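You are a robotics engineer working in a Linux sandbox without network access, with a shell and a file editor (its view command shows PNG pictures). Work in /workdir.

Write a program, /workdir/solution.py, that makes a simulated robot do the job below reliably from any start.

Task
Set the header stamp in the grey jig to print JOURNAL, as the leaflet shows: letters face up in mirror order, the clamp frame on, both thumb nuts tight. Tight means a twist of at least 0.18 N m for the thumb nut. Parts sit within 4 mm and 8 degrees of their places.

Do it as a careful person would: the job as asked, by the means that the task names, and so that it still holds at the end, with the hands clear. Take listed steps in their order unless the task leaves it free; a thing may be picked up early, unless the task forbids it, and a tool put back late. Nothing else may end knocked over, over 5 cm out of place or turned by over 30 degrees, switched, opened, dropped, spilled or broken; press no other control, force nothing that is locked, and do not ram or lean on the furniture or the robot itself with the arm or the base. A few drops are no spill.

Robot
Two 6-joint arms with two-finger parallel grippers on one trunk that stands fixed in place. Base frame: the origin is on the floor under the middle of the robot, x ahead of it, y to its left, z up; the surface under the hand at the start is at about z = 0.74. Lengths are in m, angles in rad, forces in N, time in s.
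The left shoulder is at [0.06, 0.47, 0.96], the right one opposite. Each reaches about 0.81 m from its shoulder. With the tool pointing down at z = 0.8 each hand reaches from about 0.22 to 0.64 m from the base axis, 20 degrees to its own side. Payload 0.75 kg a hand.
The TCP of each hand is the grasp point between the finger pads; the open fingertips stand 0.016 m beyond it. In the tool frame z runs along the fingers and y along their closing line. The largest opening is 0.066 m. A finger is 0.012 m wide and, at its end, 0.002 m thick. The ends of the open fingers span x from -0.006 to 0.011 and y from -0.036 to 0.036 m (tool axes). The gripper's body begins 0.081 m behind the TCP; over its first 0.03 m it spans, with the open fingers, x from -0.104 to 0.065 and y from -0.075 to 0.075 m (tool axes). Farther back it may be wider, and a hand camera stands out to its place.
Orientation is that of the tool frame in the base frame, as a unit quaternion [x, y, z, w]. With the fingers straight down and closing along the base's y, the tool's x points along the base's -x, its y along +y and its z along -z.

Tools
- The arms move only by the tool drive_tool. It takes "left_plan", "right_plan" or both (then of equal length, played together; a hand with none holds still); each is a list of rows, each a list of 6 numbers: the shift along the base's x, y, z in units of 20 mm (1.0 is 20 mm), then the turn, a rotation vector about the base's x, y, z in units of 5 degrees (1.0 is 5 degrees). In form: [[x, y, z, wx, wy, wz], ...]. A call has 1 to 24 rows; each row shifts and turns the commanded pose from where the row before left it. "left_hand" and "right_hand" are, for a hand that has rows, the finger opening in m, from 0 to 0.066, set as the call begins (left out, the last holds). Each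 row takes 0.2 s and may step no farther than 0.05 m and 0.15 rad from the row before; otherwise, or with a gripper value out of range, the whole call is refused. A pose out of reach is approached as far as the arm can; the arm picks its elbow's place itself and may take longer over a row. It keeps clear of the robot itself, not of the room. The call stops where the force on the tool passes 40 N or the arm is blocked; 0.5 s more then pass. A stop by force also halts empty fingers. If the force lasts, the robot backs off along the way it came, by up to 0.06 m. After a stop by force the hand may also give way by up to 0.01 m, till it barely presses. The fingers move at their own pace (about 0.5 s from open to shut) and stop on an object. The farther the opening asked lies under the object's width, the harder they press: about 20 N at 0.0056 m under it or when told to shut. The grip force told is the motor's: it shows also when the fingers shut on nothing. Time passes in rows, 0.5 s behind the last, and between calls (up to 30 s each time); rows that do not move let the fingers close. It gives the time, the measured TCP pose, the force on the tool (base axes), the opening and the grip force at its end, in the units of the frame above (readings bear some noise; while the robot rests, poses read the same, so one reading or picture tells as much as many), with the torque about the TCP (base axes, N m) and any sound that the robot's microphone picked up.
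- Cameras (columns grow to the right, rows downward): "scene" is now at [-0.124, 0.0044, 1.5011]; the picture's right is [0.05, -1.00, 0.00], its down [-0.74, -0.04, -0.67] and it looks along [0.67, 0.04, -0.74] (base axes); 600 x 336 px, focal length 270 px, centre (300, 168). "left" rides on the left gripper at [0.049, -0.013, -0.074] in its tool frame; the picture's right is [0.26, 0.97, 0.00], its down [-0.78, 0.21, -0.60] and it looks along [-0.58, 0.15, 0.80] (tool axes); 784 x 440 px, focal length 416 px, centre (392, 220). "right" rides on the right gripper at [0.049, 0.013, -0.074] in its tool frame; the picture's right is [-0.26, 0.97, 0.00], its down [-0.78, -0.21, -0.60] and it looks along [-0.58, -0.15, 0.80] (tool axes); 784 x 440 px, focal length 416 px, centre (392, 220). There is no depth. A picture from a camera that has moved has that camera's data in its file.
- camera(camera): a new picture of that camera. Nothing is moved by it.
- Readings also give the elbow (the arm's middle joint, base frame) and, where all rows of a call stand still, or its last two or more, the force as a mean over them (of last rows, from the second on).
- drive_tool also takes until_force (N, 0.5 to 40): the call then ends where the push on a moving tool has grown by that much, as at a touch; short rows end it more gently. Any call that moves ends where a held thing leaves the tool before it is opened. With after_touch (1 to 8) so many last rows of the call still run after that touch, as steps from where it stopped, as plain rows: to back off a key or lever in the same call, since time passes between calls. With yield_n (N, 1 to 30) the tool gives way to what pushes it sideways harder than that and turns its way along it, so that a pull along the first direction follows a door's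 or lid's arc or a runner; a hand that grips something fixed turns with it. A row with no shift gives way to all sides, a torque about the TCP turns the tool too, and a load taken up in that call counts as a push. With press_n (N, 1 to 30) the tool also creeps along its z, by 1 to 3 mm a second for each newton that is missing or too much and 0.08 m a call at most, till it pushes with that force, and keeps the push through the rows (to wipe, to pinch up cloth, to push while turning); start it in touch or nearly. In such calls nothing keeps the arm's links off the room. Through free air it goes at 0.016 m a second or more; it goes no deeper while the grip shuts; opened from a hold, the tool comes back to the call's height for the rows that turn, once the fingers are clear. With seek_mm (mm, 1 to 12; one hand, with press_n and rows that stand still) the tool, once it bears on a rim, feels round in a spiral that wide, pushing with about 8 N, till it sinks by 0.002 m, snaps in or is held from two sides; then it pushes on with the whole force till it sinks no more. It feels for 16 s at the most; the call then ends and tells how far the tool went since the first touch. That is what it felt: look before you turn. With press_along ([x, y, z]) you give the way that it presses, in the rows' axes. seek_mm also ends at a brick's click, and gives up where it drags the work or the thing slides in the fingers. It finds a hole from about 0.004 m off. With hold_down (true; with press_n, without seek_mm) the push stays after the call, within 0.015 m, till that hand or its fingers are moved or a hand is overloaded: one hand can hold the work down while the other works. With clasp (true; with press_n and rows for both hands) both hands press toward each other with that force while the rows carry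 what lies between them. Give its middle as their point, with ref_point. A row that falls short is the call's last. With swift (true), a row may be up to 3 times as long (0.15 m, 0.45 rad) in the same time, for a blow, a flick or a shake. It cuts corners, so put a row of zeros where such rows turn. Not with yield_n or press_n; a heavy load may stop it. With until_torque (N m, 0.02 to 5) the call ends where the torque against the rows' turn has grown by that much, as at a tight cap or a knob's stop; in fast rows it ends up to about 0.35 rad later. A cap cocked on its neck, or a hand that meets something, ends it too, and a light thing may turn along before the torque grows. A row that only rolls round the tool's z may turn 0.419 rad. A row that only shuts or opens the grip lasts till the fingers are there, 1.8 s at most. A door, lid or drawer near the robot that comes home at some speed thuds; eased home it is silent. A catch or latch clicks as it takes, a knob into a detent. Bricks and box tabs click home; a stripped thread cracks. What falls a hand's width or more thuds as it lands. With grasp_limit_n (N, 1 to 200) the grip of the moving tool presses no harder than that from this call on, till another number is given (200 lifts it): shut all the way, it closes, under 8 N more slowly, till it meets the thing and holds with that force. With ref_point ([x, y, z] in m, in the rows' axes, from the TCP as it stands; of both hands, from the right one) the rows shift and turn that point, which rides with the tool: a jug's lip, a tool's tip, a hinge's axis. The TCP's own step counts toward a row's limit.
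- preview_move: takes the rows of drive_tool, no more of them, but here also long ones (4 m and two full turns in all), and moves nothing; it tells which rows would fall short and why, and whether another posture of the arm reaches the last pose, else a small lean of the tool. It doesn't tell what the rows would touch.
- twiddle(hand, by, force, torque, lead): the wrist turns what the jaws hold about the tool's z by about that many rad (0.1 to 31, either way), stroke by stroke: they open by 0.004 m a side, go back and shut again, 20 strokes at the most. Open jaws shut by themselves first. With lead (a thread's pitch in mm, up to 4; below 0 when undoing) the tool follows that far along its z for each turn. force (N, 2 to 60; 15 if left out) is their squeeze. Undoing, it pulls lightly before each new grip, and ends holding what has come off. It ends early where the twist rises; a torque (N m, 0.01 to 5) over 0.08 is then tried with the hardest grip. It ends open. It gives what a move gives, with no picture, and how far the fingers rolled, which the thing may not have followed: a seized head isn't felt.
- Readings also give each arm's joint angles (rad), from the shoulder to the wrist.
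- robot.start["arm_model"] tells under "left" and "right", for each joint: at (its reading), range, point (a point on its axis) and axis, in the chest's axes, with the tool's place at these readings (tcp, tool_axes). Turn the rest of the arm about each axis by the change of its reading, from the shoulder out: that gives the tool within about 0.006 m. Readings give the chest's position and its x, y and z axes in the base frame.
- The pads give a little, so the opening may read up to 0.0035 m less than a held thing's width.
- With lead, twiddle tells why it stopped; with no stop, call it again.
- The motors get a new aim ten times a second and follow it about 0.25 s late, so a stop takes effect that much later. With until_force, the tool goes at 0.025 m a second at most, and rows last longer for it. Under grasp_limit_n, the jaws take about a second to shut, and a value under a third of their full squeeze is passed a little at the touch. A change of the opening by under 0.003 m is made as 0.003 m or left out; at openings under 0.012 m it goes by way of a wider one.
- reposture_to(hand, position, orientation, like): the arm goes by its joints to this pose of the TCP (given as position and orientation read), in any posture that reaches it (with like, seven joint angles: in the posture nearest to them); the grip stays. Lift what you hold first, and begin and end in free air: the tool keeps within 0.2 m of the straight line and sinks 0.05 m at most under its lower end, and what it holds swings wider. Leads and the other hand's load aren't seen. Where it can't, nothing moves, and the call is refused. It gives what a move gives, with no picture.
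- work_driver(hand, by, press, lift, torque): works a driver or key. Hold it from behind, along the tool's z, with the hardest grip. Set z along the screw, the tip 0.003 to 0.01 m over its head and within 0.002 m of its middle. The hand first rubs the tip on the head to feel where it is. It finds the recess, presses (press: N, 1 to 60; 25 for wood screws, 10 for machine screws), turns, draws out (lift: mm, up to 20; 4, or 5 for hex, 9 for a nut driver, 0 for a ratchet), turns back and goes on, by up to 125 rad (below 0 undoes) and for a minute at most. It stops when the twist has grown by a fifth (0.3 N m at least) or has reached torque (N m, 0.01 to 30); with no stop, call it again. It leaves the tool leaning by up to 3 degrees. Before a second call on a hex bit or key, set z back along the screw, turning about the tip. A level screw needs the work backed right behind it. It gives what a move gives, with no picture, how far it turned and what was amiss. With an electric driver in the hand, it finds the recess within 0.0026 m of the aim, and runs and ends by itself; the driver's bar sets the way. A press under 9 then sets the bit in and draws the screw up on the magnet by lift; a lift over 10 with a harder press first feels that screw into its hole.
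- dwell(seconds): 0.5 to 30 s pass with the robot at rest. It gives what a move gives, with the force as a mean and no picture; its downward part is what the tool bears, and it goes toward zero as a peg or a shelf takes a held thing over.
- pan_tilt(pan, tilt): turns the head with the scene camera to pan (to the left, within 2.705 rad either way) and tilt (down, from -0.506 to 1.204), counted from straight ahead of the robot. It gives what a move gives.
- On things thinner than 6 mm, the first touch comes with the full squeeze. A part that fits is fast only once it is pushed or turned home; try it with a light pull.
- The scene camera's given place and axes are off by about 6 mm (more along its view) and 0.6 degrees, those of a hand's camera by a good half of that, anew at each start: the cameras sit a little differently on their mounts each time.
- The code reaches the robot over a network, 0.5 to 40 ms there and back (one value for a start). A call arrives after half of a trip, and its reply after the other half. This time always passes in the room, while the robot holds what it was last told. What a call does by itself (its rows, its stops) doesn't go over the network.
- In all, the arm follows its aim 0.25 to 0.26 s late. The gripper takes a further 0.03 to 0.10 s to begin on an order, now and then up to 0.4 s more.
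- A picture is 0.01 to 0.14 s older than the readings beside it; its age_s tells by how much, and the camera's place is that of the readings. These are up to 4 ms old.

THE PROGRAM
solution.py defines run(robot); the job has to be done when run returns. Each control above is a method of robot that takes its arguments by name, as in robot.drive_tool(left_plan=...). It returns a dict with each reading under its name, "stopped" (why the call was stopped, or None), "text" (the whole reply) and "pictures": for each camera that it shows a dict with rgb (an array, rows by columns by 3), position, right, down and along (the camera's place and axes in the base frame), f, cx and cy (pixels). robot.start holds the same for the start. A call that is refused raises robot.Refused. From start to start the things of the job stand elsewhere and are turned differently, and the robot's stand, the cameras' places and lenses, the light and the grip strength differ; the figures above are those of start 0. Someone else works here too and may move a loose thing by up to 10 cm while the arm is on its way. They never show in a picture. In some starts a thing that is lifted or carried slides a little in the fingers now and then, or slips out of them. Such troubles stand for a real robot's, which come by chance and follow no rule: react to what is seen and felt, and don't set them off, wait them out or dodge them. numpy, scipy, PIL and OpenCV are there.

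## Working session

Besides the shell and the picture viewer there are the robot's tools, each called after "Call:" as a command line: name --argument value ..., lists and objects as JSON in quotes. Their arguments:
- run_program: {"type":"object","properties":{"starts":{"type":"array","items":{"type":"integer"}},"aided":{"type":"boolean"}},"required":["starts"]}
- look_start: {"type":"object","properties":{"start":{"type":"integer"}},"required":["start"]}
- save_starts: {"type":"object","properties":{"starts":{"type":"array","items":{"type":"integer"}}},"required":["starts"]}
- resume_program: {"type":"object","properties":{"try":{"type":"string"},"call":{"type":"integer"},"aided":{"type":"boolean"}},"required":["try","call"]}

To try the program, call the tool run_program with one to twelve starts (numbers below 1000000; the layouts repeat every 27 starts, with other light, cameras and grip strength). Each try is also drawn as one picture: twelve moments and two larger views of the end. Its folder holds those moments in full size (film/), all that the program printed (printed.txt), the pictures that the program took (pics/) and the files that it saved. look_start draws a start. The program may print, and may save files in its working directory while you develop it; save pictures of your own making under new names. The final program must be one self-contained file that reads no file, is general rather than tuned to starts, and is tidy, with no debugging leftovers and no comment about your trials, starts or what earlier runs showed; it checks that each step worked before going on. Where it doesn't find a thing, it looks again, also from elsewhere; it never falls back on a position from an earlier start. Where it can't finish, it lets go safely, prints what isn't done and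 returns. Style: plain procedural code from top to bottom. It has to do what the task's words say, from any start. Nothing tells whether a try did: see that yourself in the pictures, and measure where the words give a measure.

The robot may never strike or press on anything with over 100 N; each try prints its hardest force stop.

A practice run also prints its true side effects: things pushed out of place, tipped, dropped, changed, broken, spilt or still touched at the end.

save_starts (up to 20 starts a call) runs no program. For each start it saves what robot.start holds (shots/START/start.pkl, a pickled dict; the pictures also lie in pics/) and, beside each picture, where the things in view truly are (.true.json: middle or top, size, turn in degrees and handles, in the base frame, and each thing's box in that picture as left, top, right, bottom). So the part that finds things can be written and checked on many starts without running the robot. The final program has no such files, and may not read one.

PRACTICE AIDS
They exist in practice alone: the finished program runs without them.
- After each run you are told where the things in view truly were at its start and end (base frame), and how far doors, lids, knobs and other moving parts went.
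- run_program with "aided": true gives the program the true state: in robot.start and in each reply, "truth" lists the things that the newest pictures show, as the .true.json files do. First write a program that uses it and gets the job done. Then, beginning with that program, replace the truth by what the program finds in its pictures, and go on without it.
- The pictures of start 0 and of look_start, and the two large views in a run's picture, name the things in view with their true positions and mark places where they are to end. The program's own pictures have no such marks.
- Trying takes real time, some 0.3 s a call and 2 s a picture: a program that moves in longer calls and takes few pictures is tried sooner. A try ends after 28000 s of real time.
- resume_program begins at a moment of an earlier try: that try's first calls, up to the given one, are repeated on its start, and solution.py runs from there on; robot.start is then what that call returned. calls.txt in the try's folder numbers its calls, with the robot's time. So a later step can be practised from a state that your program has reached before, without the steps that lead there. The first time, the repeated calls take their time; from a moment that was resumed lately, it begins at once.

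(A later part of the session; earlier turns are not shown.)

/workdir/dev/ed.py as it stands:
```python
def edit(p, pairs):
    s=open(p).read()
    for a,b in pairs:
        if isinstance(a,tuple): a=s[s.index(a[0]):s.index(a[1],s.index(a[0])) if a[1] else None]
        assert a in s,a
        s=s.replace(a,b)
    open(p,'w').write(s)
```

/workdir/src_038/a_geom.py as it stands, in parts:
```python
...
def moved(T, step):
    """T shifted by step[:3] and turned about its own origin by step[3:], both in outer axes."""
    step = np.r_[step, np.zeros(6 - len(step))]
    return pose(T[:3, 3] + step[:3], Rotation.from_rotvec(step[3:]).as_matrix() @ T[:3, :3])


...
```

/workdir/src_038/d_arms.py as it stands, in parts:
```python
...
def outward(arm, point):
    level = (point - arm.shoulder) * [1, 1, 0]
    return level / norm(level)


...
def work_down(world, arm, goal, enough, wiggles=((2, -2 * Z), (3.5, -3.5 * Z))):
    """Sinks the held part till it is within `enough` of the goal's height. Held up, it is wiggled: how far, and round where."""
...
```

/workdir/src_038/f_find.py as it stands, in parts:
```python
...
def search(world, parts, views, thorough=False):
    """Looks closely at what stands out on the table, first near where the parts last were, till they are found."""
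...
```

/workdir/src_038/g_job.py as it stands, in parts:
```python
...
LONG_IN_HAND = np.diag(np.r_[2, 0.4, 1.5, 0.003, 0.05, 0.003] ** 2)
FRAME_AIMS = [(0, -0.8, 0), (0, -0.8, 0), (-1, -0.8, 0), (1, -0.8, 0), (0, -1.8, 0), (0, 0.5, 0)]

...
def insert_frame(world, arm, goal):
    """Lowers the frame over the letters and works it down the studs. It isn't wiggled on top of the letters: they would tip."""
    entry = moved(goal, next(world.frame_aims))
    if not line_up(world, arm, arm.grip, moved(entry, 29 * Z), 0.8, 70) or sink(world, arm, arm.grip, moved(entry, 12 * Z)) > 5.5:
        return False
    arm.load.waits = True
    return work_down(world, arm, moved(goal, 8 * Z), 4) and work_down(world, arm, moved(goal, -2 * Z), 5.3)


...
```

```bash
cd /workdir && awk '/PART frame/{f=1} /PART first nut/{f=0} f' runs/038_start137/log.txt | cut -c1-330 | head -90
```

```text
[216 432s] PART frame real 723s cpu 98s
[216 432s]  plan frame right cost 22.0 final False w 48.2 tool in part [ -6.  -81.9  18.5] z [ 0.45  0.   -0.89] x [-0.9  0.  -0.5] to 350.0 -5.0 739.8 0.0 0.0 0.0 lean 0
[217 440s]     travel right True [ 591. -112.  831.] miss 1.2 1.4 -0.9 -0.2 0.3 -0.3 gap 65.8
[218 440s]   refind frame True score 0.83 alike 0.86 n 198 moved 0.6 0.1 -0.4 0.3 0.1 0.1 | truth-est [1.9 5.7 0.8] yaw 0.7 tilt 0
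[218 440s]  SEATED frame False 99.5 9.1 -24.8 0.0 -0.1 10.8 in stamp 99.5 10.0 13.2 0.0 -0.1 10.8
[219 443s]       miss -0.2 -1.0 -0.9 -0.1 0.1 0.0 elbow 0.54
[219 443s]    line_up True -0.2 -1.1 -1.0 -0.1 0.1 0.0 z 17.2
[220 444s]    sink 1.5 -0.7 1.9 0.4 -0.3 -0.3 in stamp 101.0 9.3 15.1 0.4 -0.4 10.5
[221 445s]    fingers 0 -> 47.7 force 33.0
[222 448s]     travel right True [ 622. -109.  839.] miss -2.1 -0.2 -2.3 -0.3 0.2 0.7 gap 47.7
[223 448s]   grip True score 0.79 alike 0.00 n 140 moved -0.7 -0.5 0.4 0.3 -0.4 -0.3 gap 47.7 | truth-est [0.6 5.7 0.4] yaw 0.3 tilt 0
[223 448s]  plan right right cost 12.2 final False w 48.2 tool in part [ -4.9 -81.5  18.9] z [ 0.45 -0.   -0.89] x [-0.9  0.  -0.5] to 350.0 -5.0 739.8 0.0 0.0 0.0 lean 0
[224 458s]     travel right True [345. -86. 784.] miss 2.2 0.1 2.5 0.4 -0.2 -0.3 gap 47.7
[225 458s]   stamp right True score 0.73 alike 0.00 n 194 seen-model 0.3 0.2 0.1 0.2 -0.5 0.4 rest 0.0 0.1 -0.0 0.1 -0.1 0.0
[225 458s]   grip True score 0.75 alike 0.00 n 140 moved -0.0 0.0 -0.2 -0.1 0.0 -0.0 gap 47.7 | truth-est [1.4 3.9 0.3] yaw 0.3 tilt 0
[226 464s]       miss -0.2 0.3 -0.0 0.2 -0.4 -0.3 elbow 1.58
[226 464s]    line_up True 0.3 0.3 0.2 0.2 -0.4 -0.3 z 4.8
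[227 465s]    sink -0.4 -0.0 2.0 0.1 -0.1 -0.4 in stamp -164.2 28.3 -0.7 0.1 -0.1 0.1
[228 466s]    ! drive_tool stopped in row 1 (right hand): the force on the tool passed its limit at 40 N (the readings are from after the stop); the commanded pose is now the measured one stopped in row 1 (right hand): the force on the tool passed its limit at 40 N (the readings are from after the stop); the commanded pose is no
[229 467s]    fingers 63.2 -> 63.0 force 0.1
[230 469s]     travel right True [345. -86. 784.] miss 0.0 -0.2 -2.2 0.0 -0.1 -0.3 gap 63.7
[231 470s]    fingers 66.0 -> 63.7 force 0.1
[232 470s]   stamp right True score 0.74 alike 0.00 n 224 seen-model 1.3 -0.3 0.6 0.2 -0.4 0.2 rest 0.2 -0.2 0.5 0.1 -0.1 0.0
[232 470s]   refind frame True score 0.84 alike 0.81 n 159 moved -0.3 0.5 0.4 -0.1 -0.2 -0.3 | truth-est [0.8 3.6 0.3] yaw 0.7 tilt 0
[232 470s]  SEATED frame False -164.4 30.2 -38.3 -0.1 -0.3 -0.2 in stamp -164.6 28.8 -0.3 -0.1 -0.3 -0.2
[233 475s]     travel right True [470. -36. 868.] miss -0.1 -3.0 -0.4 0.2 0.1 0.3 gap 63.7
[234 475s]   stamp right True score 0.72 alike 0.00 n 358 seen-model -0.2 -0.1 -0.2 0.3 0.0 0.3 rest -0.1 -0.1 -0.2 0.2 0.0 0.2
[234 475s]   refind J False score 0.81 alike 0.82 n 26 moved 0.0 -0.5 -0.4 -0.0 -0.1 0.2 | truth-est [ 1.9  4.9 -0.4] yaw -0.1 tilt 0
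[234 475s]   refind O True score 0.70 alike 0.80 n 104 moved -0.1 -0.1 -0.1 -0.0 0.0 0.1 | truth-est [ 2.8  5.  -2.7] yaw -0.3 tilt 0
[234 475s]   refind U True score 0.75 alike 0.85 n 110 moved 0.0 0.1 -0.1 0.3 0.0 0.7 | truth-est [ 1.4  5.  -0.1] yaw -0.3 tilt 0
[234 475s]   refind R True score 0.76 alike 0.86 n 105 moved 0.1 0.0 -0.6 0.1 -0.0 0.2 | truth-est [0.8 4.3 0.2] yaw 0.7 tilt 0
[234 475s]   refind N True score 0.70 alike 0.82 n 124 moved -0.1 0.1 -0.1 0.2 0.1 0.3 | truth-est [ 1.4  5.  -0.3] yaw 0.1 tilt 0
[234 475s]   refind A True score 0.81 alike 0.83 n 112 moved -0.1 0.0 -0.0 0.1 -0.1 0.1 | truth-est [ 0.7  4.9 -0.7] yaw 0.3 tilt 0
[234 475s]   refind L True score 0.84 alike 0.79 n 83 moved -0.1 0.0 -0.1 0.1 -0.0 0.2 | truth-est [ 2.   4.9 -1.5] yaw 0.5 tilt 0
[235 482s]     travel right True [475. -64. 864.] miss 0.6 1.4 0.3 -0.1 -0.1 0.1 gap 63.7
[236 482s]   stamp right True score 0.80 alike 0.00 n 331 seen-model -0.3 -0.2 -0.4 0.2 0.1 0.4 rest -0.3 -0.2 -0.4 0.2 0.1 0.4
[236 482s]   refind J True score 0.70 alike 0.90 n 111 moved -0.1 -0.8 -0.2 -0.1 -0.1 0.4 | truth-est [ 2.1  5.2 -0.5] yaw -0.2 tilt 0
[236 482s] ROW True
[236 482s] PART frame real 844s cpu 120s
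[236 482s]  plan frame right cost 4.6 final True w 40.0 tool in part [ -0.  -13.4  18.6] z [ 0.    0.31 -0.95] x [0.  1.  0.3] to 513.8 -34.8 778.0 0.0 0.0 179.5 lean 0
[237 489s]     travel right True [348. -42. 831.] miss 0.4 1.0 1.0 -0.3 -0.3 -0.0 gap 63.7
[238 489s]   refind frame True score 0.86 alike 0.77 n 195 moved -0.4 -0.4 -0.2 0.1 -0.1 0.2 | truth-est [1.2 4.  0.5] yaw 0.5 tilt 0
[238 489s]  SEATED frame False -164.9 29.8 -38.5 0.0 -0.4 0.0 in stamp -165.1 28.4 -0.5 0.0 -0.4 0.0
[239 492s]       miss 1.5 -2.0 0.1 0.4 0.2 -0.1 elbow 1.31
[240 494s]       miss -1.1 1.5 -0.2 -0.0 0.2 -0.0 elbow 1.30
[241 496s]       miss 0.6 -1.9 -0.6 -0.2 0.0 0.1 elbow 1.31
[242 498s]       miss -1.4 -1.1 -1.1 -0.3 0.3 0.0 elbow 1.31
[242 498s]    line_up True -1.5 -1.2 -1.2 -0.3 0.3 0.0 z 3.5
[243 498s]    sink -0.1 -0.4 -1.5 -0.1 -0.1 0.1 in stamp -165.2 28.1 -2.1 -0.0 -0.4 0.1
[244 500s]    fingers 0 -> 39.4 force 32.5
[245 502s]     travel right True [348. -18. 837.] miss 0.1 -0.5 -1.4 0.1 0.0 0.0 gap 39.4
[246 502s]   grip True score 0.83 alike 0.00 n 195 moved -0.2 -0.3 0.1 -0.1 -0.2 0.1 gap 39.4 | truth-est [ 1.5  3.7 -0.1] yaw 0.3 tilt 0
[246 502s]  plan right right cost 3.8 final True w 40.0 tool in part [  0.2 -13.1  16.9] z [-0.    0.31 -0.95] x [0.  1.  0.3] to 513.8 -34.8 778.0 0.0 0.0 -0.5 lean 0
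[247 509s]     travel right True [514. -48. 840.] miss -2.8 -2.6 -7.8 -0.8 0.6 0.0 gap 39.4
[248 509s]   grip True score 0.79 alike 0.00 n 195 moved -0.0 0.1 -0.1 0.0 -0.0 0.0 gap 39.4 | truth-est [1.2 5.5 0.1] yaw 0.5 tilt 1
[249 515s]       miss -1.0 -0.9 1.2 0.2 0.1 -0.0 elbow 0.61
[250 517s]       miss 2.2 2.3 5.3 0.5 -0.7 -0.2 elbow 0.58
[251 518s]       miss 0.5 1.1 -0.1 0.0 -0.1 -0.0 elbow 0.58
[252 520s]       miss -1.4 -1.3 -5.5 -0.3 0.6 -0.1 elbow 0.59
[253 522s]       miss 0.0 -0.0 -2.6 -0.1 0.0 0.2 elbow 0.59
[253 522s]    line_up True -0.0 -0.1 -2.7 -0.1 0.0 0.2 z 67.0
[254 523s]    sink 1.9 2.5 9.0 0.5 -0.5 0.1 in stamp 1.9 1.7 59.0 0.5 -0.5 0.1
[254 523s]  plan right right cost 3.8 final True w 40.0 tool in part [  0.2 -13.2  16.9] z [-0.    0.31 -0.95] x [0.  1.  0.3] to 513.8 -34.8 778.0 0.0 0.0 -0.5 lean 0
[255 526s]     travel right True [514. -48. 840.] miss -0.9 1.2 2.8 0.1 -0.4 0.0 gap 39.4
[256 526s]   grip True score 0.80 alike 0.00 n 193 moved -0.0 -0.6 -1.5 -2.1 0.1 0.1 gap 39.4 | truth-est [2.1 6.1 1.7] yaw 0.4 tilt 1
[257 531s]       miss 2.5 0.7 2.6 0.1 -0.4 -0.1 elbow 0.63
[258 533s]       miss 0.1 1.4 0.9 -0.0 0.2 -0.0 elbow 0.63
[259 535s]       miss -1.3 -1.6 -3.3 -0.0 0.3 0.3 elbow 0.65
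[260 536s]       miss 0.3 -0.9 2.0 -0.0 0.0 -0.2 elbow 0.64
[260 536s]    line_up True 0.3 -0.9 2.0 -0.0 0.0 -0.2 z 67.0
[261 538s]    sink 1.0 0.7 3.7 0.3 -0.0 -0.0 in stamp 1.0 -0.1 53.7 0.3 -0.0 -0.0
[262 539s]    sink 0.6 -0.7 -0.1 0.1 0.2 -0.0 in stamp 0.6 -0.7 45.9 0.1 0.2 -0.0
[263 540s]    sink 1.2 -0.0 4.5 0.2 0.1 -0.0 in stamp 1.2 -0.0 40.5 0.2 0.1 -0.0
[264 541s]    fingers 55.0 -> 55.4 force 0.0
[265 543s]     travel right True [514. -48. 840.] miss 1.7 0.9 3.9 0.5 -0.4 -0.1 gap 55.4
[266 544s]    fingers 66.0 -> 65.9 force 0.1
[267 544s]   refind frame True score 0.77 alike 0.73 n 154 moved -0.2 -0.1 -2.6 0.4 -0.0 0.1 | truth-est [1.3 5.9 0.1] yaw 0.4 tilt 0
[267 544s]  SEATED frame True 1.0 -0.1 -0.1 0.6 0.1 0.1 in stamp 1.0 -0.1 37.9 0.6 0.1 0.1
[267 544s]  SEATED first nut False 148.9 368.8 -52.0 0.0 -0.1 0.5 in stamp 145.8 277.9 -0.0 0.0 -0.1 0.5
```

```bash
cd /workdir && cat dev/fstat.py; cat > dev/fent.py <<'E'
import glob,re,sys,pickle,numpy as np,os,json
num=r'-?\d+\.?\d*'
rows=[]
for d in sorted(glob.glob('runs/0[3-9]*_start*')):
    if not os.path.exists(d+'/log.txt') or int(d[5:8])<int(sys.argv[1]): continue
    L=open(d+'/log.txt').read().split('\n')
    part=None;te=None;to=None;lu=None;out=[]
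    for l in L:
        m=re.search(r'PART (\S+)',l)
        if m: part=m.group(1)
        if part!='frame': continue
        m=re.search(r'final True.* to (%s) (%s) 778'%(num,num),l)
        if m: to=np.array([float(m.group(1)),float(m.group(2))])
        m=re.search(r'grip True.*truth-est \[([^\]]*)\] yaw (%s)'%num,l)
        if m: te=np.array([float(x) for x in m.group(1).split()]); yaw=float(m.group(2))
        m=re.search(r'line_up True (%s) (%s) (%s) .* z 67.0'%(num,num,num),l)
        if m: lu=np.array([float(x) for x in m.groups()]); continue
        m=re.search(r'sink (%s) (%s) (%s) .* in stamp (%s) (%s) (%s) (%s) (%s) (%s)'%((num,)*9),l)
        if m and lu is not None and te is not None:
            v=np.array([float(x) for x in m.groups()]); aim=v[3:5]-v[:2]
            true=np.array([465 if to[0]<490 else 515, 20+50*round((to[1]-20)/50)])
            bias=te[:2]-(true-to)
            rows.append((d[5:],*aim,*bias,*(aim+lu[:2]+bias),v[5])); lu=None
for kind,f in (('letters',lambda z:z>60.5),('studs',lambda z:55.5<z<=60.5),('in',lambda z:z<=55.5)):
    R=[r for r in rows if f(r[-1])]
    print(kind,len(R))
    if kind!='in':
        for r in R: print('  ',r[0],'aim %.1f %.1f bias %.1f %.1f true %.1f %.1f z %.1f'%r[1:])
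    a=np.array([r[1:] for r in R]); print('  mean',a.mean(0).round(2),'sd',a.std(0).round(2))
    if kind=='in': print('  true y',np.sort(a[:,5]).round(1))
E
python3 dev/fent.py 31
```

```text
import re,glob,sys
for f in sorted(glob.glob('runs/0[2-9]*/log.txt')):
    if int(f[5:8])<int(sys.argv[1]): continue
    out=[];on=False
    for l in open(f):
        if ' PART ' in l: on='frame' in l
        if not on: continue
        m=re.search(r'(sink|swing) .*in stamp (\S+) (\S+) (\S+) (\S+) (\S+)',l)
        if m and abs(float(m[2]))<10 and abs(float(m[3]))<10: out.append(f'{m[1][1]}({m[2]},{m[3]},{m[4]})')
        m=re.search(r'SEATED frame (\w+) .*in stamp (\S+) (\S+) (\S+) (\S+) (\S+)',l)
        if m and abs(float(m[2]))<10: out.append(f'[{m[1][0]} z{m[4]} r{m[5]}]')
        if 'grip ' in l and out and out[-1]!='|': out.append('|')
    print(f[5:-8],' '.join(out)[:420])
letters 0
  mean nan sd nan
studs 29
   032_start59 aim 0.0 -0.8 bias 0.0 -0.6 true 0.2 -1.6 z 57.6
   032_start59 aim 0.0 -0.8 bias -0.1 -1.0 true -0.7 -2.1 z 57.5
   032_start64 aim 0.0 -0.8 bias 0.8 -0.6 true 1.0 -0.9 z 56.7
   033_start58 aim 0.0 -0.8 bias -0.2 -0.5 true -0.2 -1.4 z 57.5
   033_start67 aim -0.1 -0.8 bias -0.5 -0.9 true -1.1 -1.8 z 57.2
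   033_start67 aim 1.0 -0.8 bias 0.1 -1.2 true 1.1 -2.1 z 57.3
   033_start67 aim 0.0 -1.8 bias 0.3 -0.3 true 1.0 -2.4 z 60.1
   036_start100 aim 0.0 -0.8 bias -0.7 0.3 true -0.9 -0.8 z 58.7
   037_start128 aim -1.0 -0.8 bias 0.5 -0.7 true -0.7 -1.9 z 56.5
   037_start128 aim 1.0 -0.8 bias 0.9 -1.1 true 1.6 -2.1 z 56.1
   037_start128 aim 0.0 -1.8 bias 0.7 -0.2 true 0.8 -1.9 z 56.5
   038_start137 aim 0.0 -0.8 bias -0.0 0.7 true -0.0 -0.2 z 59.0
   038_start140 aim 0.0 -0.8 bias 0.7 -2.0 true 0.8 -2.6 z 56.3
   038_start140 aim 0.0 -0.8 bias -0.4 -2.1 true -0.5 -3.6 z 56.0
   038_start140 aim -1.0 -0.8 bias -0.2 -2.2 true -0.6 -3.7 z 56.2
   038_start140 aim 1.0 -0.8 bias 0.3 -1.9 true 1.7 -3.0 z 56.4
   038_start140 aim 0.0 -1.8 bias -0.2 -1.4 true -0.5 -3.8 z 57.3
   038_start154 aim 0.0 -0.8 bias 0.3 -1.2 true -0.5 -2.1 z 56.2
   038_start154 aim 1.0 -0.8 bias 0.4 -0.5 true 1.6 -0.9 z 56.9
   038_start154 aim 0.0 -1.8 bias 0.0 -0.7 true 0.5 -2.8 z 56.8
   038_start155 aim 0.0 -0.8 bias -0.3 -0.4 true -0.4 -0.8 z 56.2
   038_start155 aim 0.0 -0.8 bias -0.2 -1.1 true -0.6 -1.4 z 56.5
   038_start155 aim -1.0 -0.8 bias -0.1 -0.7 true -1.4 -1.4 z 56.1
   038_start155 aim 1.0 -0.8 bias -0.4 -0.4 true 0.3 -1.8 z 56.7
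   038_start155 aim -0.1 -1.8 bias 0.2 -0.7 true 0.6 -2.5 z 56.5
   038_start155 aim -0.1 -0.8 bias 0.0 -0.6 true -0.2 -1.9 z 56.9
   038_start155 aim -1.1 -0.8 bias 0.7 -0.7 true -0.3 -1.5 z 57.0
   038_start155 aim 1.0 -0.8 bias -0.5 -0.9 true 1.2 -1.4 z 56.9
   038_start155 aim 0.0 -1.8 bias 0.1 -1.0 true -0.3 -2.2 z 57.3
  mean [ 0.06 -1.01  0.08 -0.85  0.12 -1.95 57.  ] sd [0.59 0.41 0.42 0.64 0.85 0.86 0.92]
in 57
  mean [-4.000e-02 -6.800e-01  1.800e-01 -4.200e-01  1.700e-01 -1.070e+00
  5.037e+01] sd [0.27 0.37 0.54 0.68 0.79 0.88 1.37]
  true y [-3.2 -2.7 -2.6 -2.5 -2.4 -2.2 -2.1 -2.1 -2.  -2.  -1.9 -1.8 -1.8 -1.8
 -1.8 -1.8 -1.7 -1.6 -1.5 -1.5 -1.4 -1.4 -1.4 -1.3 -1.3 -1.3 -1.2 -1.2
 -1.1 -0.9 -0.9 -0.8 -0.8 -0.7 -0.7 -0.7 -0.6 -0.6 -0.5 -0.5 -0.4 -0.4
 -0.4 -0.2 -0.2 -0.2 -0.1 -0.1 -0.1 -0.1  0.1  0.1  0.1  0.1  0.4  0.4
  0.4]/workdir/dev/fent.py:29: RuntimeWarning: Mean of empty slice.
  a=np.array([r[1:] for r in R]); print('  mean',a.mean(0).round(2),'sd',a.std(0).round(2))
numpy/_core/_methods.py:144: RuntimeWarning: invalid value encountered in scalar divide
  ret = ret.dtype.type(ret / rcount)
numpy/_core/_methods.py:222: RuntimeWarning: Degrees of freedom <= 0 for slice
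  ret = _var(a, axis=axis, dtype=dtype, out=out, ddof=ddof,
numpy/_core/_methods.py:180: RuntimeWarning: invalid value encountered in divide
  arrmean = um.true_divide(arrmean, div, out=arrmean,
numpy/_core/_methods.py:214: RuntimeWarning: invalid value encountered in scalar divide
  ret = ret.dtype.type(ret / rcount)
```

```bash
cd /workdir && cat > dev/fent2.py <<'E'
import glob,re,sys,numpy as np,os
num=r'-?\d+\.?\d*'
rows=[]
for d in sorted(glob.glob('runs/0[3-9]*_start*')):
    if not os.path.exists(d+'/log.txt') or int(d[5:8])<int(sys.argv[1]): continue
    part=None;te=None;to=None;seq=None
    for l in open(d+'/log.txt'):
        m=re.search(r'PART (\S+)',l)
        if m: part=m.group(1)
        if part!='frame': continue
        m=re.search(r'plan (left|right) \S+ cost.*final True w (\S+) tool in part \[([^\]]*)\] z \[([^\]]*)\].* to (%s) (%s) 778'%(num,num),l)
        if m: to=np.array([float(m.group(5)),float(m.group(6))]); info=(m.group(1),m.group(2),m.group(3),m.group(4))
        m=re.search(r'grip True.*truth-est \[([^\]]*)\] yaw (%s) tilt (\S+)'%num,l)
        if m: te=np.array([float(x) for x in m.group(1).split()]); yaw=float(m.group(2)); tilt=m.group(3)
        if re.search(r'line_up True .* z 67.0',l): seq=[]; continue
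        m=re.search(r'sink .* in stamp (%s) (%s) (%s) (%s) (%s) (%s)'%((num,)*6),l)
        if m and seq is not None:
            seq.append(np.array([float(x) for x in m.groups()]))
            if len(seq)==3:
                true=np.array([465 if to[0]<490 else 515, 20+50*round((to[1]-20)/50)]); bias=te[:2]-(true-to); v=seq[2]
                rows.append((v[2]+te[2],d[5:],'true xy %.1f %.1f'%tuple(v[:2]+bias),'zest %.1f'%v[2],'rot',v[3:],'yawerr',yaw,tilt,*info)); seq=None
for r in sorted(rows,key=lambda r:r[0]): print('%.1f'%r[0],*r[1:])
E
python3 dev/fent2.py 31
```

```text
-1.1 038_start155 true xy -157.0 -38.9 zest -2.4 rot [ 0.3 -0.5 -0.4] yawerr -0.8 0 left 40.0  0.2 14.2 18.3  0.   -0.44 -0.9 
0.4 033_start67 true xy -119.9 17.0 zest 0.7 rot [-0.2 -0.3 -0.8] yawerr 0.0 2 left 40.0 -0.2 12.8 17.6  0.   -0.23 -0.97
1.7 038_start140 true xy -138.7 -95.7 zest 2.0 rot [  -0.     0.2 -150.2] yawerr -0.9 1 left 40.0 -0.5 11.8 16.5  0.   -0.17 -0.99
37.0 037_start109 true xy 0.4 0.3 zest 38.9 rot [ 0.1 -0.2 -0.3] yawerr 0.2 1 right 40.0   0.  -36.2  17.4  0.    0.53 -0.85
37.4 032_start59 true xy 0.8 -1.9 zest 37.4 rot [-0.2  0.1 -0.2] yawerr -0.4 1 left 40.0 -0.  11.  18.4  0.   -0.16 -0.99
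37.4 032_start66 true xy 0.0 -0.9 zest 36.4 rot [-0. -0.  0.] yawerr -0.1 1 right 40.0   0.  -37.9  14.1  0.    0.64 -0.77
37.4 038_start140 true xy -0.3 -0.7 zest 37.7 rot [-0.2 -0.1 -0.1] yawerr -0.5 1 left 40.0 -0.5 -0.2 19.  -0.   -0.01 -1.  
37.8 033_start67 true xy 0.9 -1.7 zest 38.4 rot [-2.000e-01  1.000e-01  1.799e+02] yawerr -0.5 1 left 40.0   0.3 -19.5  17.2 -0.    0.07 -1.  
37.8 036_start107 true xy -0.6 -1.2 zest 37.3 rot [  0.3   0.5 179.9] yawerr -0.2 0 right 40.0  0.2 -1.8 15.4 -0.    0.1  -0.99
37.8 037_start117 true xy -0.1 -1.8 zest 36.5 rot [-0.2  0.1  0.1] yawerr 0.2 1 right 40.0   0.1 -13.6  18.7  0.    0.33 -0.94
37.8 037_start124 true xy -0.7 -0.1 zest 37.9 rot [ 0.3  0.  -0.1] yawerr 1.0 1 right 40.0  -0.2 -15.   17.6  0.    0.36 -0.93
37.8 038_start138 true xy 0.2 -1.3 zest 37.4 rot [ 0.  -0.   0.1] yawerr 0.7 1 left 40.0  0.  26.1 13.8 -0.   -0.42 -0.91
37.8 037_start114 true xy -0.0 -1.5 zest 39.1 rot [-0.1 -0.2  0.4] yawerr -0.3 0 left 40.0 -0.1 25.1 17.   0.   -0.39 -0.92
37.9 036_start81 true xy 0.7 -0.3 zest 37.6 rot [ 0.  -0.1 -0.1] yawerr 0.0 0 right 40.0   0.1 -12.9  17.7 -0.    0.16 -0.99
38.0 033_start72 true xy 0.8 -0.5 zest 37.7 rot [ 0.2  0.1 -0.1] yawerr -0.2 1 right 40.0  0.1 -1.3 17.9  0.    0.16 -0.99
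38.0 036_start98 true xy -0.0 -0.4 zest 38.1 rot [ 0.1 -0.  -0.3] yawerr 0.3 1 right 40.0  -0.4 -26.3  16.2 -0.    0.44 -0.9 
38.0 038_start157 true xy 0.7 0.6 zest 37.8 rot [0.3 0.1 0. ] yawerr -0.1 0 right 40.0  -0.  -13.1  19.4 -0.    0.32 -0.95
38.1 033_start58 true xy -1.3 -0.9 zest 37.5 rot [-0.3 -0.1 -0.2] yawerr -0.4 0 left 40.0 -0.1 10.5 18.  -0.   -0.17 -0.99
38.1 036_start105 true xy 0.5 -1.0 zest 36.7 rot [ 0.2 -0.2  0. ] yawerr 0.4 1 left 40.0  0.2 12.1 17.8 -0.   -0.21 -0.98
38.3 033_start62 true xy -0.2 -0.1 zest 38.3 rot [ 0.  -0.2 -0.2] yawerr 0.2 1 left 40.0  0.1 36.3 15.2 -0.   -0.55 -0.84
38.3 037_start120 true xy 0.6 -1.1 zest 37.4 rot [-0.  -0.2  0.1] yawerr 0.2 0 right 40.0  -0.1 -47.8  15.8 -0.    0.54 -0.84
38.3 038_start155 true xy -0.3 0.4 zest 37.5 rot [0.1 0.4 0.2] yawerr -0.5 1 left 40.0  0.3 13.8 17.  -0.   -0.41 -0.91
38.4 036_start87 true xy 0.5 -0.7 zest 36.3 rot [ 0.1 -0.1 -0.1] yawerr -0.1 1 left 40.0  0.3 24.7 16.7 -0.   -0.43 -0.91
38.4 037_start129 true xy 0.1 -0.7 zest 37.5 rot [ 0.2  0.2 -0.1] yawerr -0.2 2 right 40.0  -0.2 -27.5  15.1  0.    0.52 -0.86
38.4 037_start130 true xy 1.1 0.4 zest 38.7 rot [-0.  0. -0.] yawerr -0.1 0 right 40.0  -0.1 -13.   17.3  0.    0.3  -0.95
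38.5 031_start57 true xy 0.5 -1.3 zest 38.1 rot [ 0.  -0.1  0.1] yawerr 0.6 1 left 40.0 -0.3  0.5 18.2 -0.   -0.11 -0.99
38.5 031_start61 true xy 0.9 -0.8 zest 36.6 rot [ 0.2 -0.1 -0.1] yawerr -0.6 1 left 40.0 -0.4 11.5 18.8  0.   -0.16 -0.99
38.5 032_start64 true xy 1.4 -0.9 zest 36.6 rot [ 0.2  0.2 -0. ] yawerr 0.1 0 left 40.0  0.2 15.2 23.8  0.   -0.35 -0.94
38.5 033_start73 true xy -0.2 -0.2 zest 36.6 rot [0.2 0.1 0.1] yawerr -0.1 1 left 40.0  0.  24.4 18.3  0.   -0.48 -0.88
38.5 036_start96 true xy 1.0 -1.3 zest 38.1 rot [-0.2 -0.3 -0.1] yawerr -0.8 1 left 40.0 -0.  11.  19.2 -0.   -0.16 -0.99
38.5 037_start113 true xy -0.4 -1.9 zest 36.3 rot [-0.3 -0.  -0.2] yawerr -1.0 1 left 40.0 -0.5 11.6 14.3  0.   -0.14 -0.99
38.6 036_start104 true xy -0.3 0.2 zest 36.8 rot [0.1 0.2 0.2] yawerr -0.3 1 right 40.0   0.  -24.3  20.4  0.    0.44 -0.9 
38.6 037_start128 true xy 0.5 -1.4 zest 37.6 rot [-0.2 -0.2  0. ] yawerr -0.4 2 left 40.0  0.1 16.  15.9  0.   -0.4  -0.92
38.8 038_start142 true xy 1.5 -0.3 zest 38.3 rot [-0.1 -0.3  0.1] yawerr -0.3 1 left 40.0  0.2 12.7 18.5 -0.   -0.16 -0.99
38.9 038_start149 true xy 0.4 -0.8 zest 38.1 rot [-0.2 -0.   0. ] yawerr -0.1 1 left 40.0  0.1 13.8 18.1  0.   -0.36 -0.93
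39.0 033_start65 true xy 0.0 -0.9 zest 38.0 rot [-0.2 -0.3  0.3] yawerr 0.7 1 left 40.0 -0.3 15.  19.4  0.   -0.37 -0.93
39.0 036_start105 true xy -0.5 -1.2 zest 38.3 rot [ 0.1  0.1 -0.1] yawerr -1.3 1 right 40.0  -1.6 -49.   15.4 -0.    0.57 -0.82
39.7 037_start122 true xy 1.0 -1.1 zest 38.3 rot [-0.1 -0.3  0.1] yawerr -0.0 1 left 40.0  0.1 14.  17.7 -0.   -0.37 -0.93
39.8 036_start106 true xy -0.1 -1.8 zest 37.4 rot [-0.4 -0.   0.1] yawerr 0.5 1 left 40.0  0.2 37.4 15.9  0.   -0.56 -0.83
39.9 038_start146 true xy -1.1 -0.6 zest 38.2 rot [ 0.1 -0.1  0. ] yawerr 0.6 1 left 40.0  0.2 24.4 15.9 -0.   -0.32 -0.95
40.3 036_start83 true xy 0.9 1.3 zest 39.6 rot [ 0.3 -0.2  0.1] yawerr 0.1 1 right 40.0   0.1 -13.3  18.9  0.    0.32 -0.95
40.5 038_start151 true xy 1.2 0.7 zest 40.5 rot [ 0.6 -0.3  0. ] yawerr 0.3 0 right 40.0   0.3 -13.6  15.7 -0.    0.32 -0.95
40.6 038_start144 true xy 0.9 1.3 zest 41.2 rot [ 0.4 -0.3  0.1] yawerr 0.6 1 right 40.0  -0.  -14.5  18.3  0.    0.33 -0.95
40.7 036_start100 true xy -0.4 -1.2 zest 41.7 rot [-0.6 -0.2 -0.1] yawerr 0.1 1 left 40.0 -0.5 25.6 14.8 -0.   -0.44 -0.9 
41.1 038_start156 true xy -0.6 0.9 zest 38.8 rot [ 0.3 -0.  -0. ] yawerr -0.0 1 right 40.0  -0.2 -34.3  17.7  0.01  0.45 -0.89
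41.1 038_start154 true xy 0.9 -1.5 zest 39.9 rot [-0.1 -0.1  0.1] yawerr -0.2 1 left 40.0  0.1 12.3 18.1  0.   -0.19 -0.98
41.3 038_start155 true xy 0.0 -1.6 zest 41.0 rot [-0.3 -0.1 -0.2] yawerr -0.3 1 left 40.0  0.1 15.8 17.3  0.   -0.37 -0.93
41.5 038_start144 true xy 1.6 0.3 zest 39.8 rot [0.3 0.1 0.1] yawerr -0.1 1 right 40.0   0.  -14.6  18.1  0.    0.32 -0.95
41.6 037_start127 true xy 1.0 -1.6 zest 41.0 rot [-0.1 -0.   0.1] yawerr -0.1 1 left 40.0 -0.2 11.4 17.   0.   -0.16 -0.99
42.2 038_start137 true xy 2.1 1.3 zest 40.5 rot [ 0.2  0.1 -0. ] yawerr 0.4 1 right 40.0   0.2 -13.2  16.9 -0.    0.31 -0.95
42.5 033_start58 true xy 0.8 -0.7 zest 42.2 rot [-0.4  0.   0.1] yawerr -0.1 1 left 40.0  0.5 47.4 14.7 -0.   -0.59 -0.81
43.4 037_start128 true xy 2.3 -1.7 zest 42.5 rot [-0.  -0.3  0. ] yawerr -0.3 1 left 40.0  0.2 14.9 17.2  0.   -0.38 -0.93
43.4 037_start128 true xy 2.2 -1.1 zest 43.1 rot [-0.4 -0.5 -0.2] yawerr -0.5 1 left 40.0  0.3 15.5 17.8  0.   -0.44 -0.9 
43.4 038_start154 true xy -1.1 -2.1 zest 42.5 rot [0.2 0.2 0. ] yawerr -0.2 0 left 40.0 -0.1 12.  18.3  0.   -0.17 -0.99
43.8 037_start127 true xy 0.4 -2.5 zest 43.5 rot [-0.5 -0.1 -0.2] yawerr -0.3 1 left 40.0 -0.1 24.6 18.6  0.   -0.47 -0.89
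43.8 037_start128 true xy 0.7 -1.6 zest 42.4 rot [-0.3 -0.  -0. ] yawerr -0.3 1 left 40.0  0.2 15.6 17.8  0.   -0.37 -0.93
43.9 031_start57 true xy 0.8 -2.0 zest 42.8 rot [-0.  -0.2 -0.1] yawerr 0.5 1 left 40.0 -0.3 24.9 14.7  0.   -0.41 -0.91
43.9 038_start154 true xy 0.7 -2.3 zest 42.4 rot [-0.1 -0.  -0.1] yawerr -0.0 1 left 40.0 -0.1 26.7 14.9  0.   -0.48 -0.88
44.5 036_start83 true xy 1.7 1.7 zest 42.9 rot [ 0.6 -0.2  0.2] yawerr 0.5 1 right 40.0   0.2 -14.7  18.3  0.    0.33 -0.94
```

```bash
cd /workdir && python3 - <<'E'
import sys; sys.path.insert(0,'dev')
from ed import edit
edit('src/g_job.py',[
('FRAME_AIMS = [(0, -0.8, 0), (0, -0.8, 0), (-1, -0.8, 0), (1, -0.8, 0), (0, -1.8, 0), (0, 0.5, 0)]',
 'FRAME_AIMS = [(0, 0, 0), (0, 0.9, 0), (0, -0.9, 0), (1, 0, 0), (-0.8, 0, 0)]'),
('''they would tip."""
    entry = moved(goal, next(world.frame_aims))
''','''they would tip.

    Pressed down, the hand drifts outward and the holes bind on the studs. So it aims a little inward."""
    inward = -outward(arm, goal[:3, 3])
    goal, wiggles = moved(goal, 0.7 * inward), ((1.5, 2 * inward - 2 * Z), (3.5, 2 * inward - 3.5 * Z))
    entry = moved(goal, next(world.frame_aims))
'''),
('''    return work_down(world, arm, moved(goal, 8 * Z), 4) and work_down(world, arm, moved(goal, -2 * Z), 5.3)''',
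 '''    return work_down(world, arm, moved(goal, 8 * Z), 4, wiggles) and work_down(world, arm, moved(goal, -2 * Z), 5.3, wiggles)'''),
])
E
grep -n "noticed" runs/038_start157/log.txt | cut -c1-200 | head -30; echo; awk '/^\[15[0-9] /,/^\[163 /' runs/038_start151/log.txt | cut -c1-200 | head -50
```

```text
37:[43 109s]   noticed O  496.9 -328.7 743.4 -0.1 -0.1 15.5 lean 0 | truth-est [1.2 2.7 0.1] yaw 0.5 tilt 0
38:[43 109s]   noticed U  561.0 -310.5 742.3 -0.2 -0.1 15.4 lean 0 | truth-est [-0.   2.5  1.2] yaw 0.6 tilt 0
39:[43 109s]   noticed R  510.8 -376.9 742.5 -0.1 -0.1 15.8 lean 0 | truth-est [0.2 2.9 1. ] yaw 0.2 tilt 0
43:[47 121s]   noticed first nut  357.3 -229.8 739.6 0.1 0.1 0.0 lean 0 | truth-est [ 1.7  2.8 -0.1] yaw 79.0 tilt 0
46:[50 129s]   noticed J  366.7 151.8 742.9 -0.1 -0.1 7.7 lean 0 | truth-est [1.4 4.1 0.6] yaw -0.7 tilt 0
47:[50 129s]   noticed N  432.6 160.7 743.1 -0.1 0.1 7.2 lean 0 | truth-est [0.4 4.3 0.4] yaw -0.2 tilt 0
48:[50 129s]   noticed A  359.7 201.8 742.5 -0.0 0.0 8.9 lean 0 | truth-est [1.3 4.2 1. ] yaw -1.9 tilt 0
49:[50 129s]   noticed L  425.8 210.9 742.9 -0.1 -0.1 7.8 lean 0 | truth-est [1.2 3.1 0.6] yaw -0.8 tilt 0
51:[52 138s]   noticed second nut FALLEN 551.3 122.6 753.9 0.0 -180.0 -0.0 lean 180 | truth-est [-2.3  1.4 -1.4] yaw -75.9 tilt 0
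482:[352 662s]   noticed second nut  304.8 41.9 738.9 0.0 0.0 0.0 lean 0 | truth-est [1.2 2.1 0.6] yaw 34.0 tilt 0

[150 316s]       miss 1.1 0.8 1.5 0.1 -0.0 0.2 elbow 1.35
[150 316s]    line_up True 1.1 0.9 1.5 0.1 -0.0 0.2 z 6.9
[151 317s]    sink 2.3 1.5 1.7 0.2 -0.2 0.2 in stamp -53.4 234.6 4.6 0.1 -0.1 29.5
[152 318s]    fingers 0 -> 0.0 force 21.4
[153 319s]    fingers 35.0 -> 35.1 force 0.1
[153 319s]  SEATED N False -54.6 216.7 -27.1 0.0 0.1 29.3 in stamp -55.8 233.2 2.9 0.0 0.1 29.3
[153 319s] PART N real 565s cpu 82s
[153 319s]  plan N left cost 8.4 final False w 20.0 tool in part [-0.  0. 36.] z [ 0. -0. -1.] x [-0.  1. -0.] to 290.0 -5.0 740.0 0.0 0.0 90.0 lean 0
[154 325s]     travel left True [407. 150. 830.] miss -4.2 0.2 -3.3 0.2 0.4 -0.2 gap 66.0
[155 325s]   stamp left True score 0.85 alike 0.00 n 291 seen-model 0.1 -0.3 0.5 0.1 -0.4 0.1 rest 0.2 -0.2 0.4 0.1 -0.4 0.1
[155 325s]   refind N False score 0.20 alike 0.31 n 144 moved 3.9 -14.1 4.4 1.4 0.4 0.2 | truth-est [-57.4   0.8  -3.8] yaw -1.2 tilt 0
[155 325s]   noticed N  352.2 132.8 743.2 0.0 -0.2 27.9 lean 0 | truth-est [1.8 3.2 0.3] yaw 0.1 tilt 0
[155 325s]  SEATED N False -109.7 199.8 -26.8 0.0 -0.2 28.2 in stamp -110.8 216.0 3.2 0.0 -0.2 28.2
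[155 325s]  plan N left cost 8.4 final False w 20.0 tool in part [-0.  0. 36.] z [ 0. -0. -1.] x [-0.  1. -0.] to 290.0 -5.0 740.0 0.0 0.0 90.0 lean 0
[156 333s]     travel left True [352. 133. 830.] miss -0.7 -1.6 0.3 0.3 0.3 0.0 gap 66.0
[157 333s]   stamp left True score 0.87 alike 0.00 n 264 seen-model 0.2 0.1 0.0 0.1 -0.3 0.1 rest 0.2 0.1 -0.0 0.1 -0.3 0.1
[157 333s]   refind N True score 0.87 alike 0.88 n 160 moved 0.1 0.5 0.1 -0.0 0.1 0.1 | truth-est [1.6 2.7 0.1] yaw -0.1 tilt 0
[157 333s]  SEATED N False -109.6 200.3 -26.6 -0.0 -0.1 28.4 in stamp -110.6 216.4 3.4 -0.0 -0.1 28.4
[158 336s]       miss -0.7 2.5 -0.6 -0.1 -0.1 0.0 elbow 1.51
[159 337s]       miss -0.1 -0.4 -0.2 0.2 0.1 -0.1 elbow 1.49
[159 337s]    line_up True -0.2 -0.3 -0.2 0.2 0.1 -0.1 z 7.4
[160 338s]    sink -0.2 -0.1 -0.4 0.3 0.2 -0.0 in stamp -110.8 216.3 2.9 0.3 0.1 28.3
[161 339s]    fingers 0 -> 18.9 force 30.3
[161 339s]  plan left left cost 7.5 final False w 20.0 tool in part [-0.  -0.8 34.9] z [ 0. -0. -1.] x [-0.  1. -0.] to 290.0 -5.0 740.0 0.0 0.0 90.0 lean 0
[162 346s]     travel left True [291.  -5. 800.] miss -0.2 0.4 -2.1 -0.3 0.0 0.0 gap 18.9
[163 346s]   grip True score 0.82 alike 0.00 n 101 moved 0.4 0.0 -0.2 -0.4 0.0 -0.3 gap 18.9 | truth-est [2.7 2.5 1.8] yaw 0.3 tilt 0
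```

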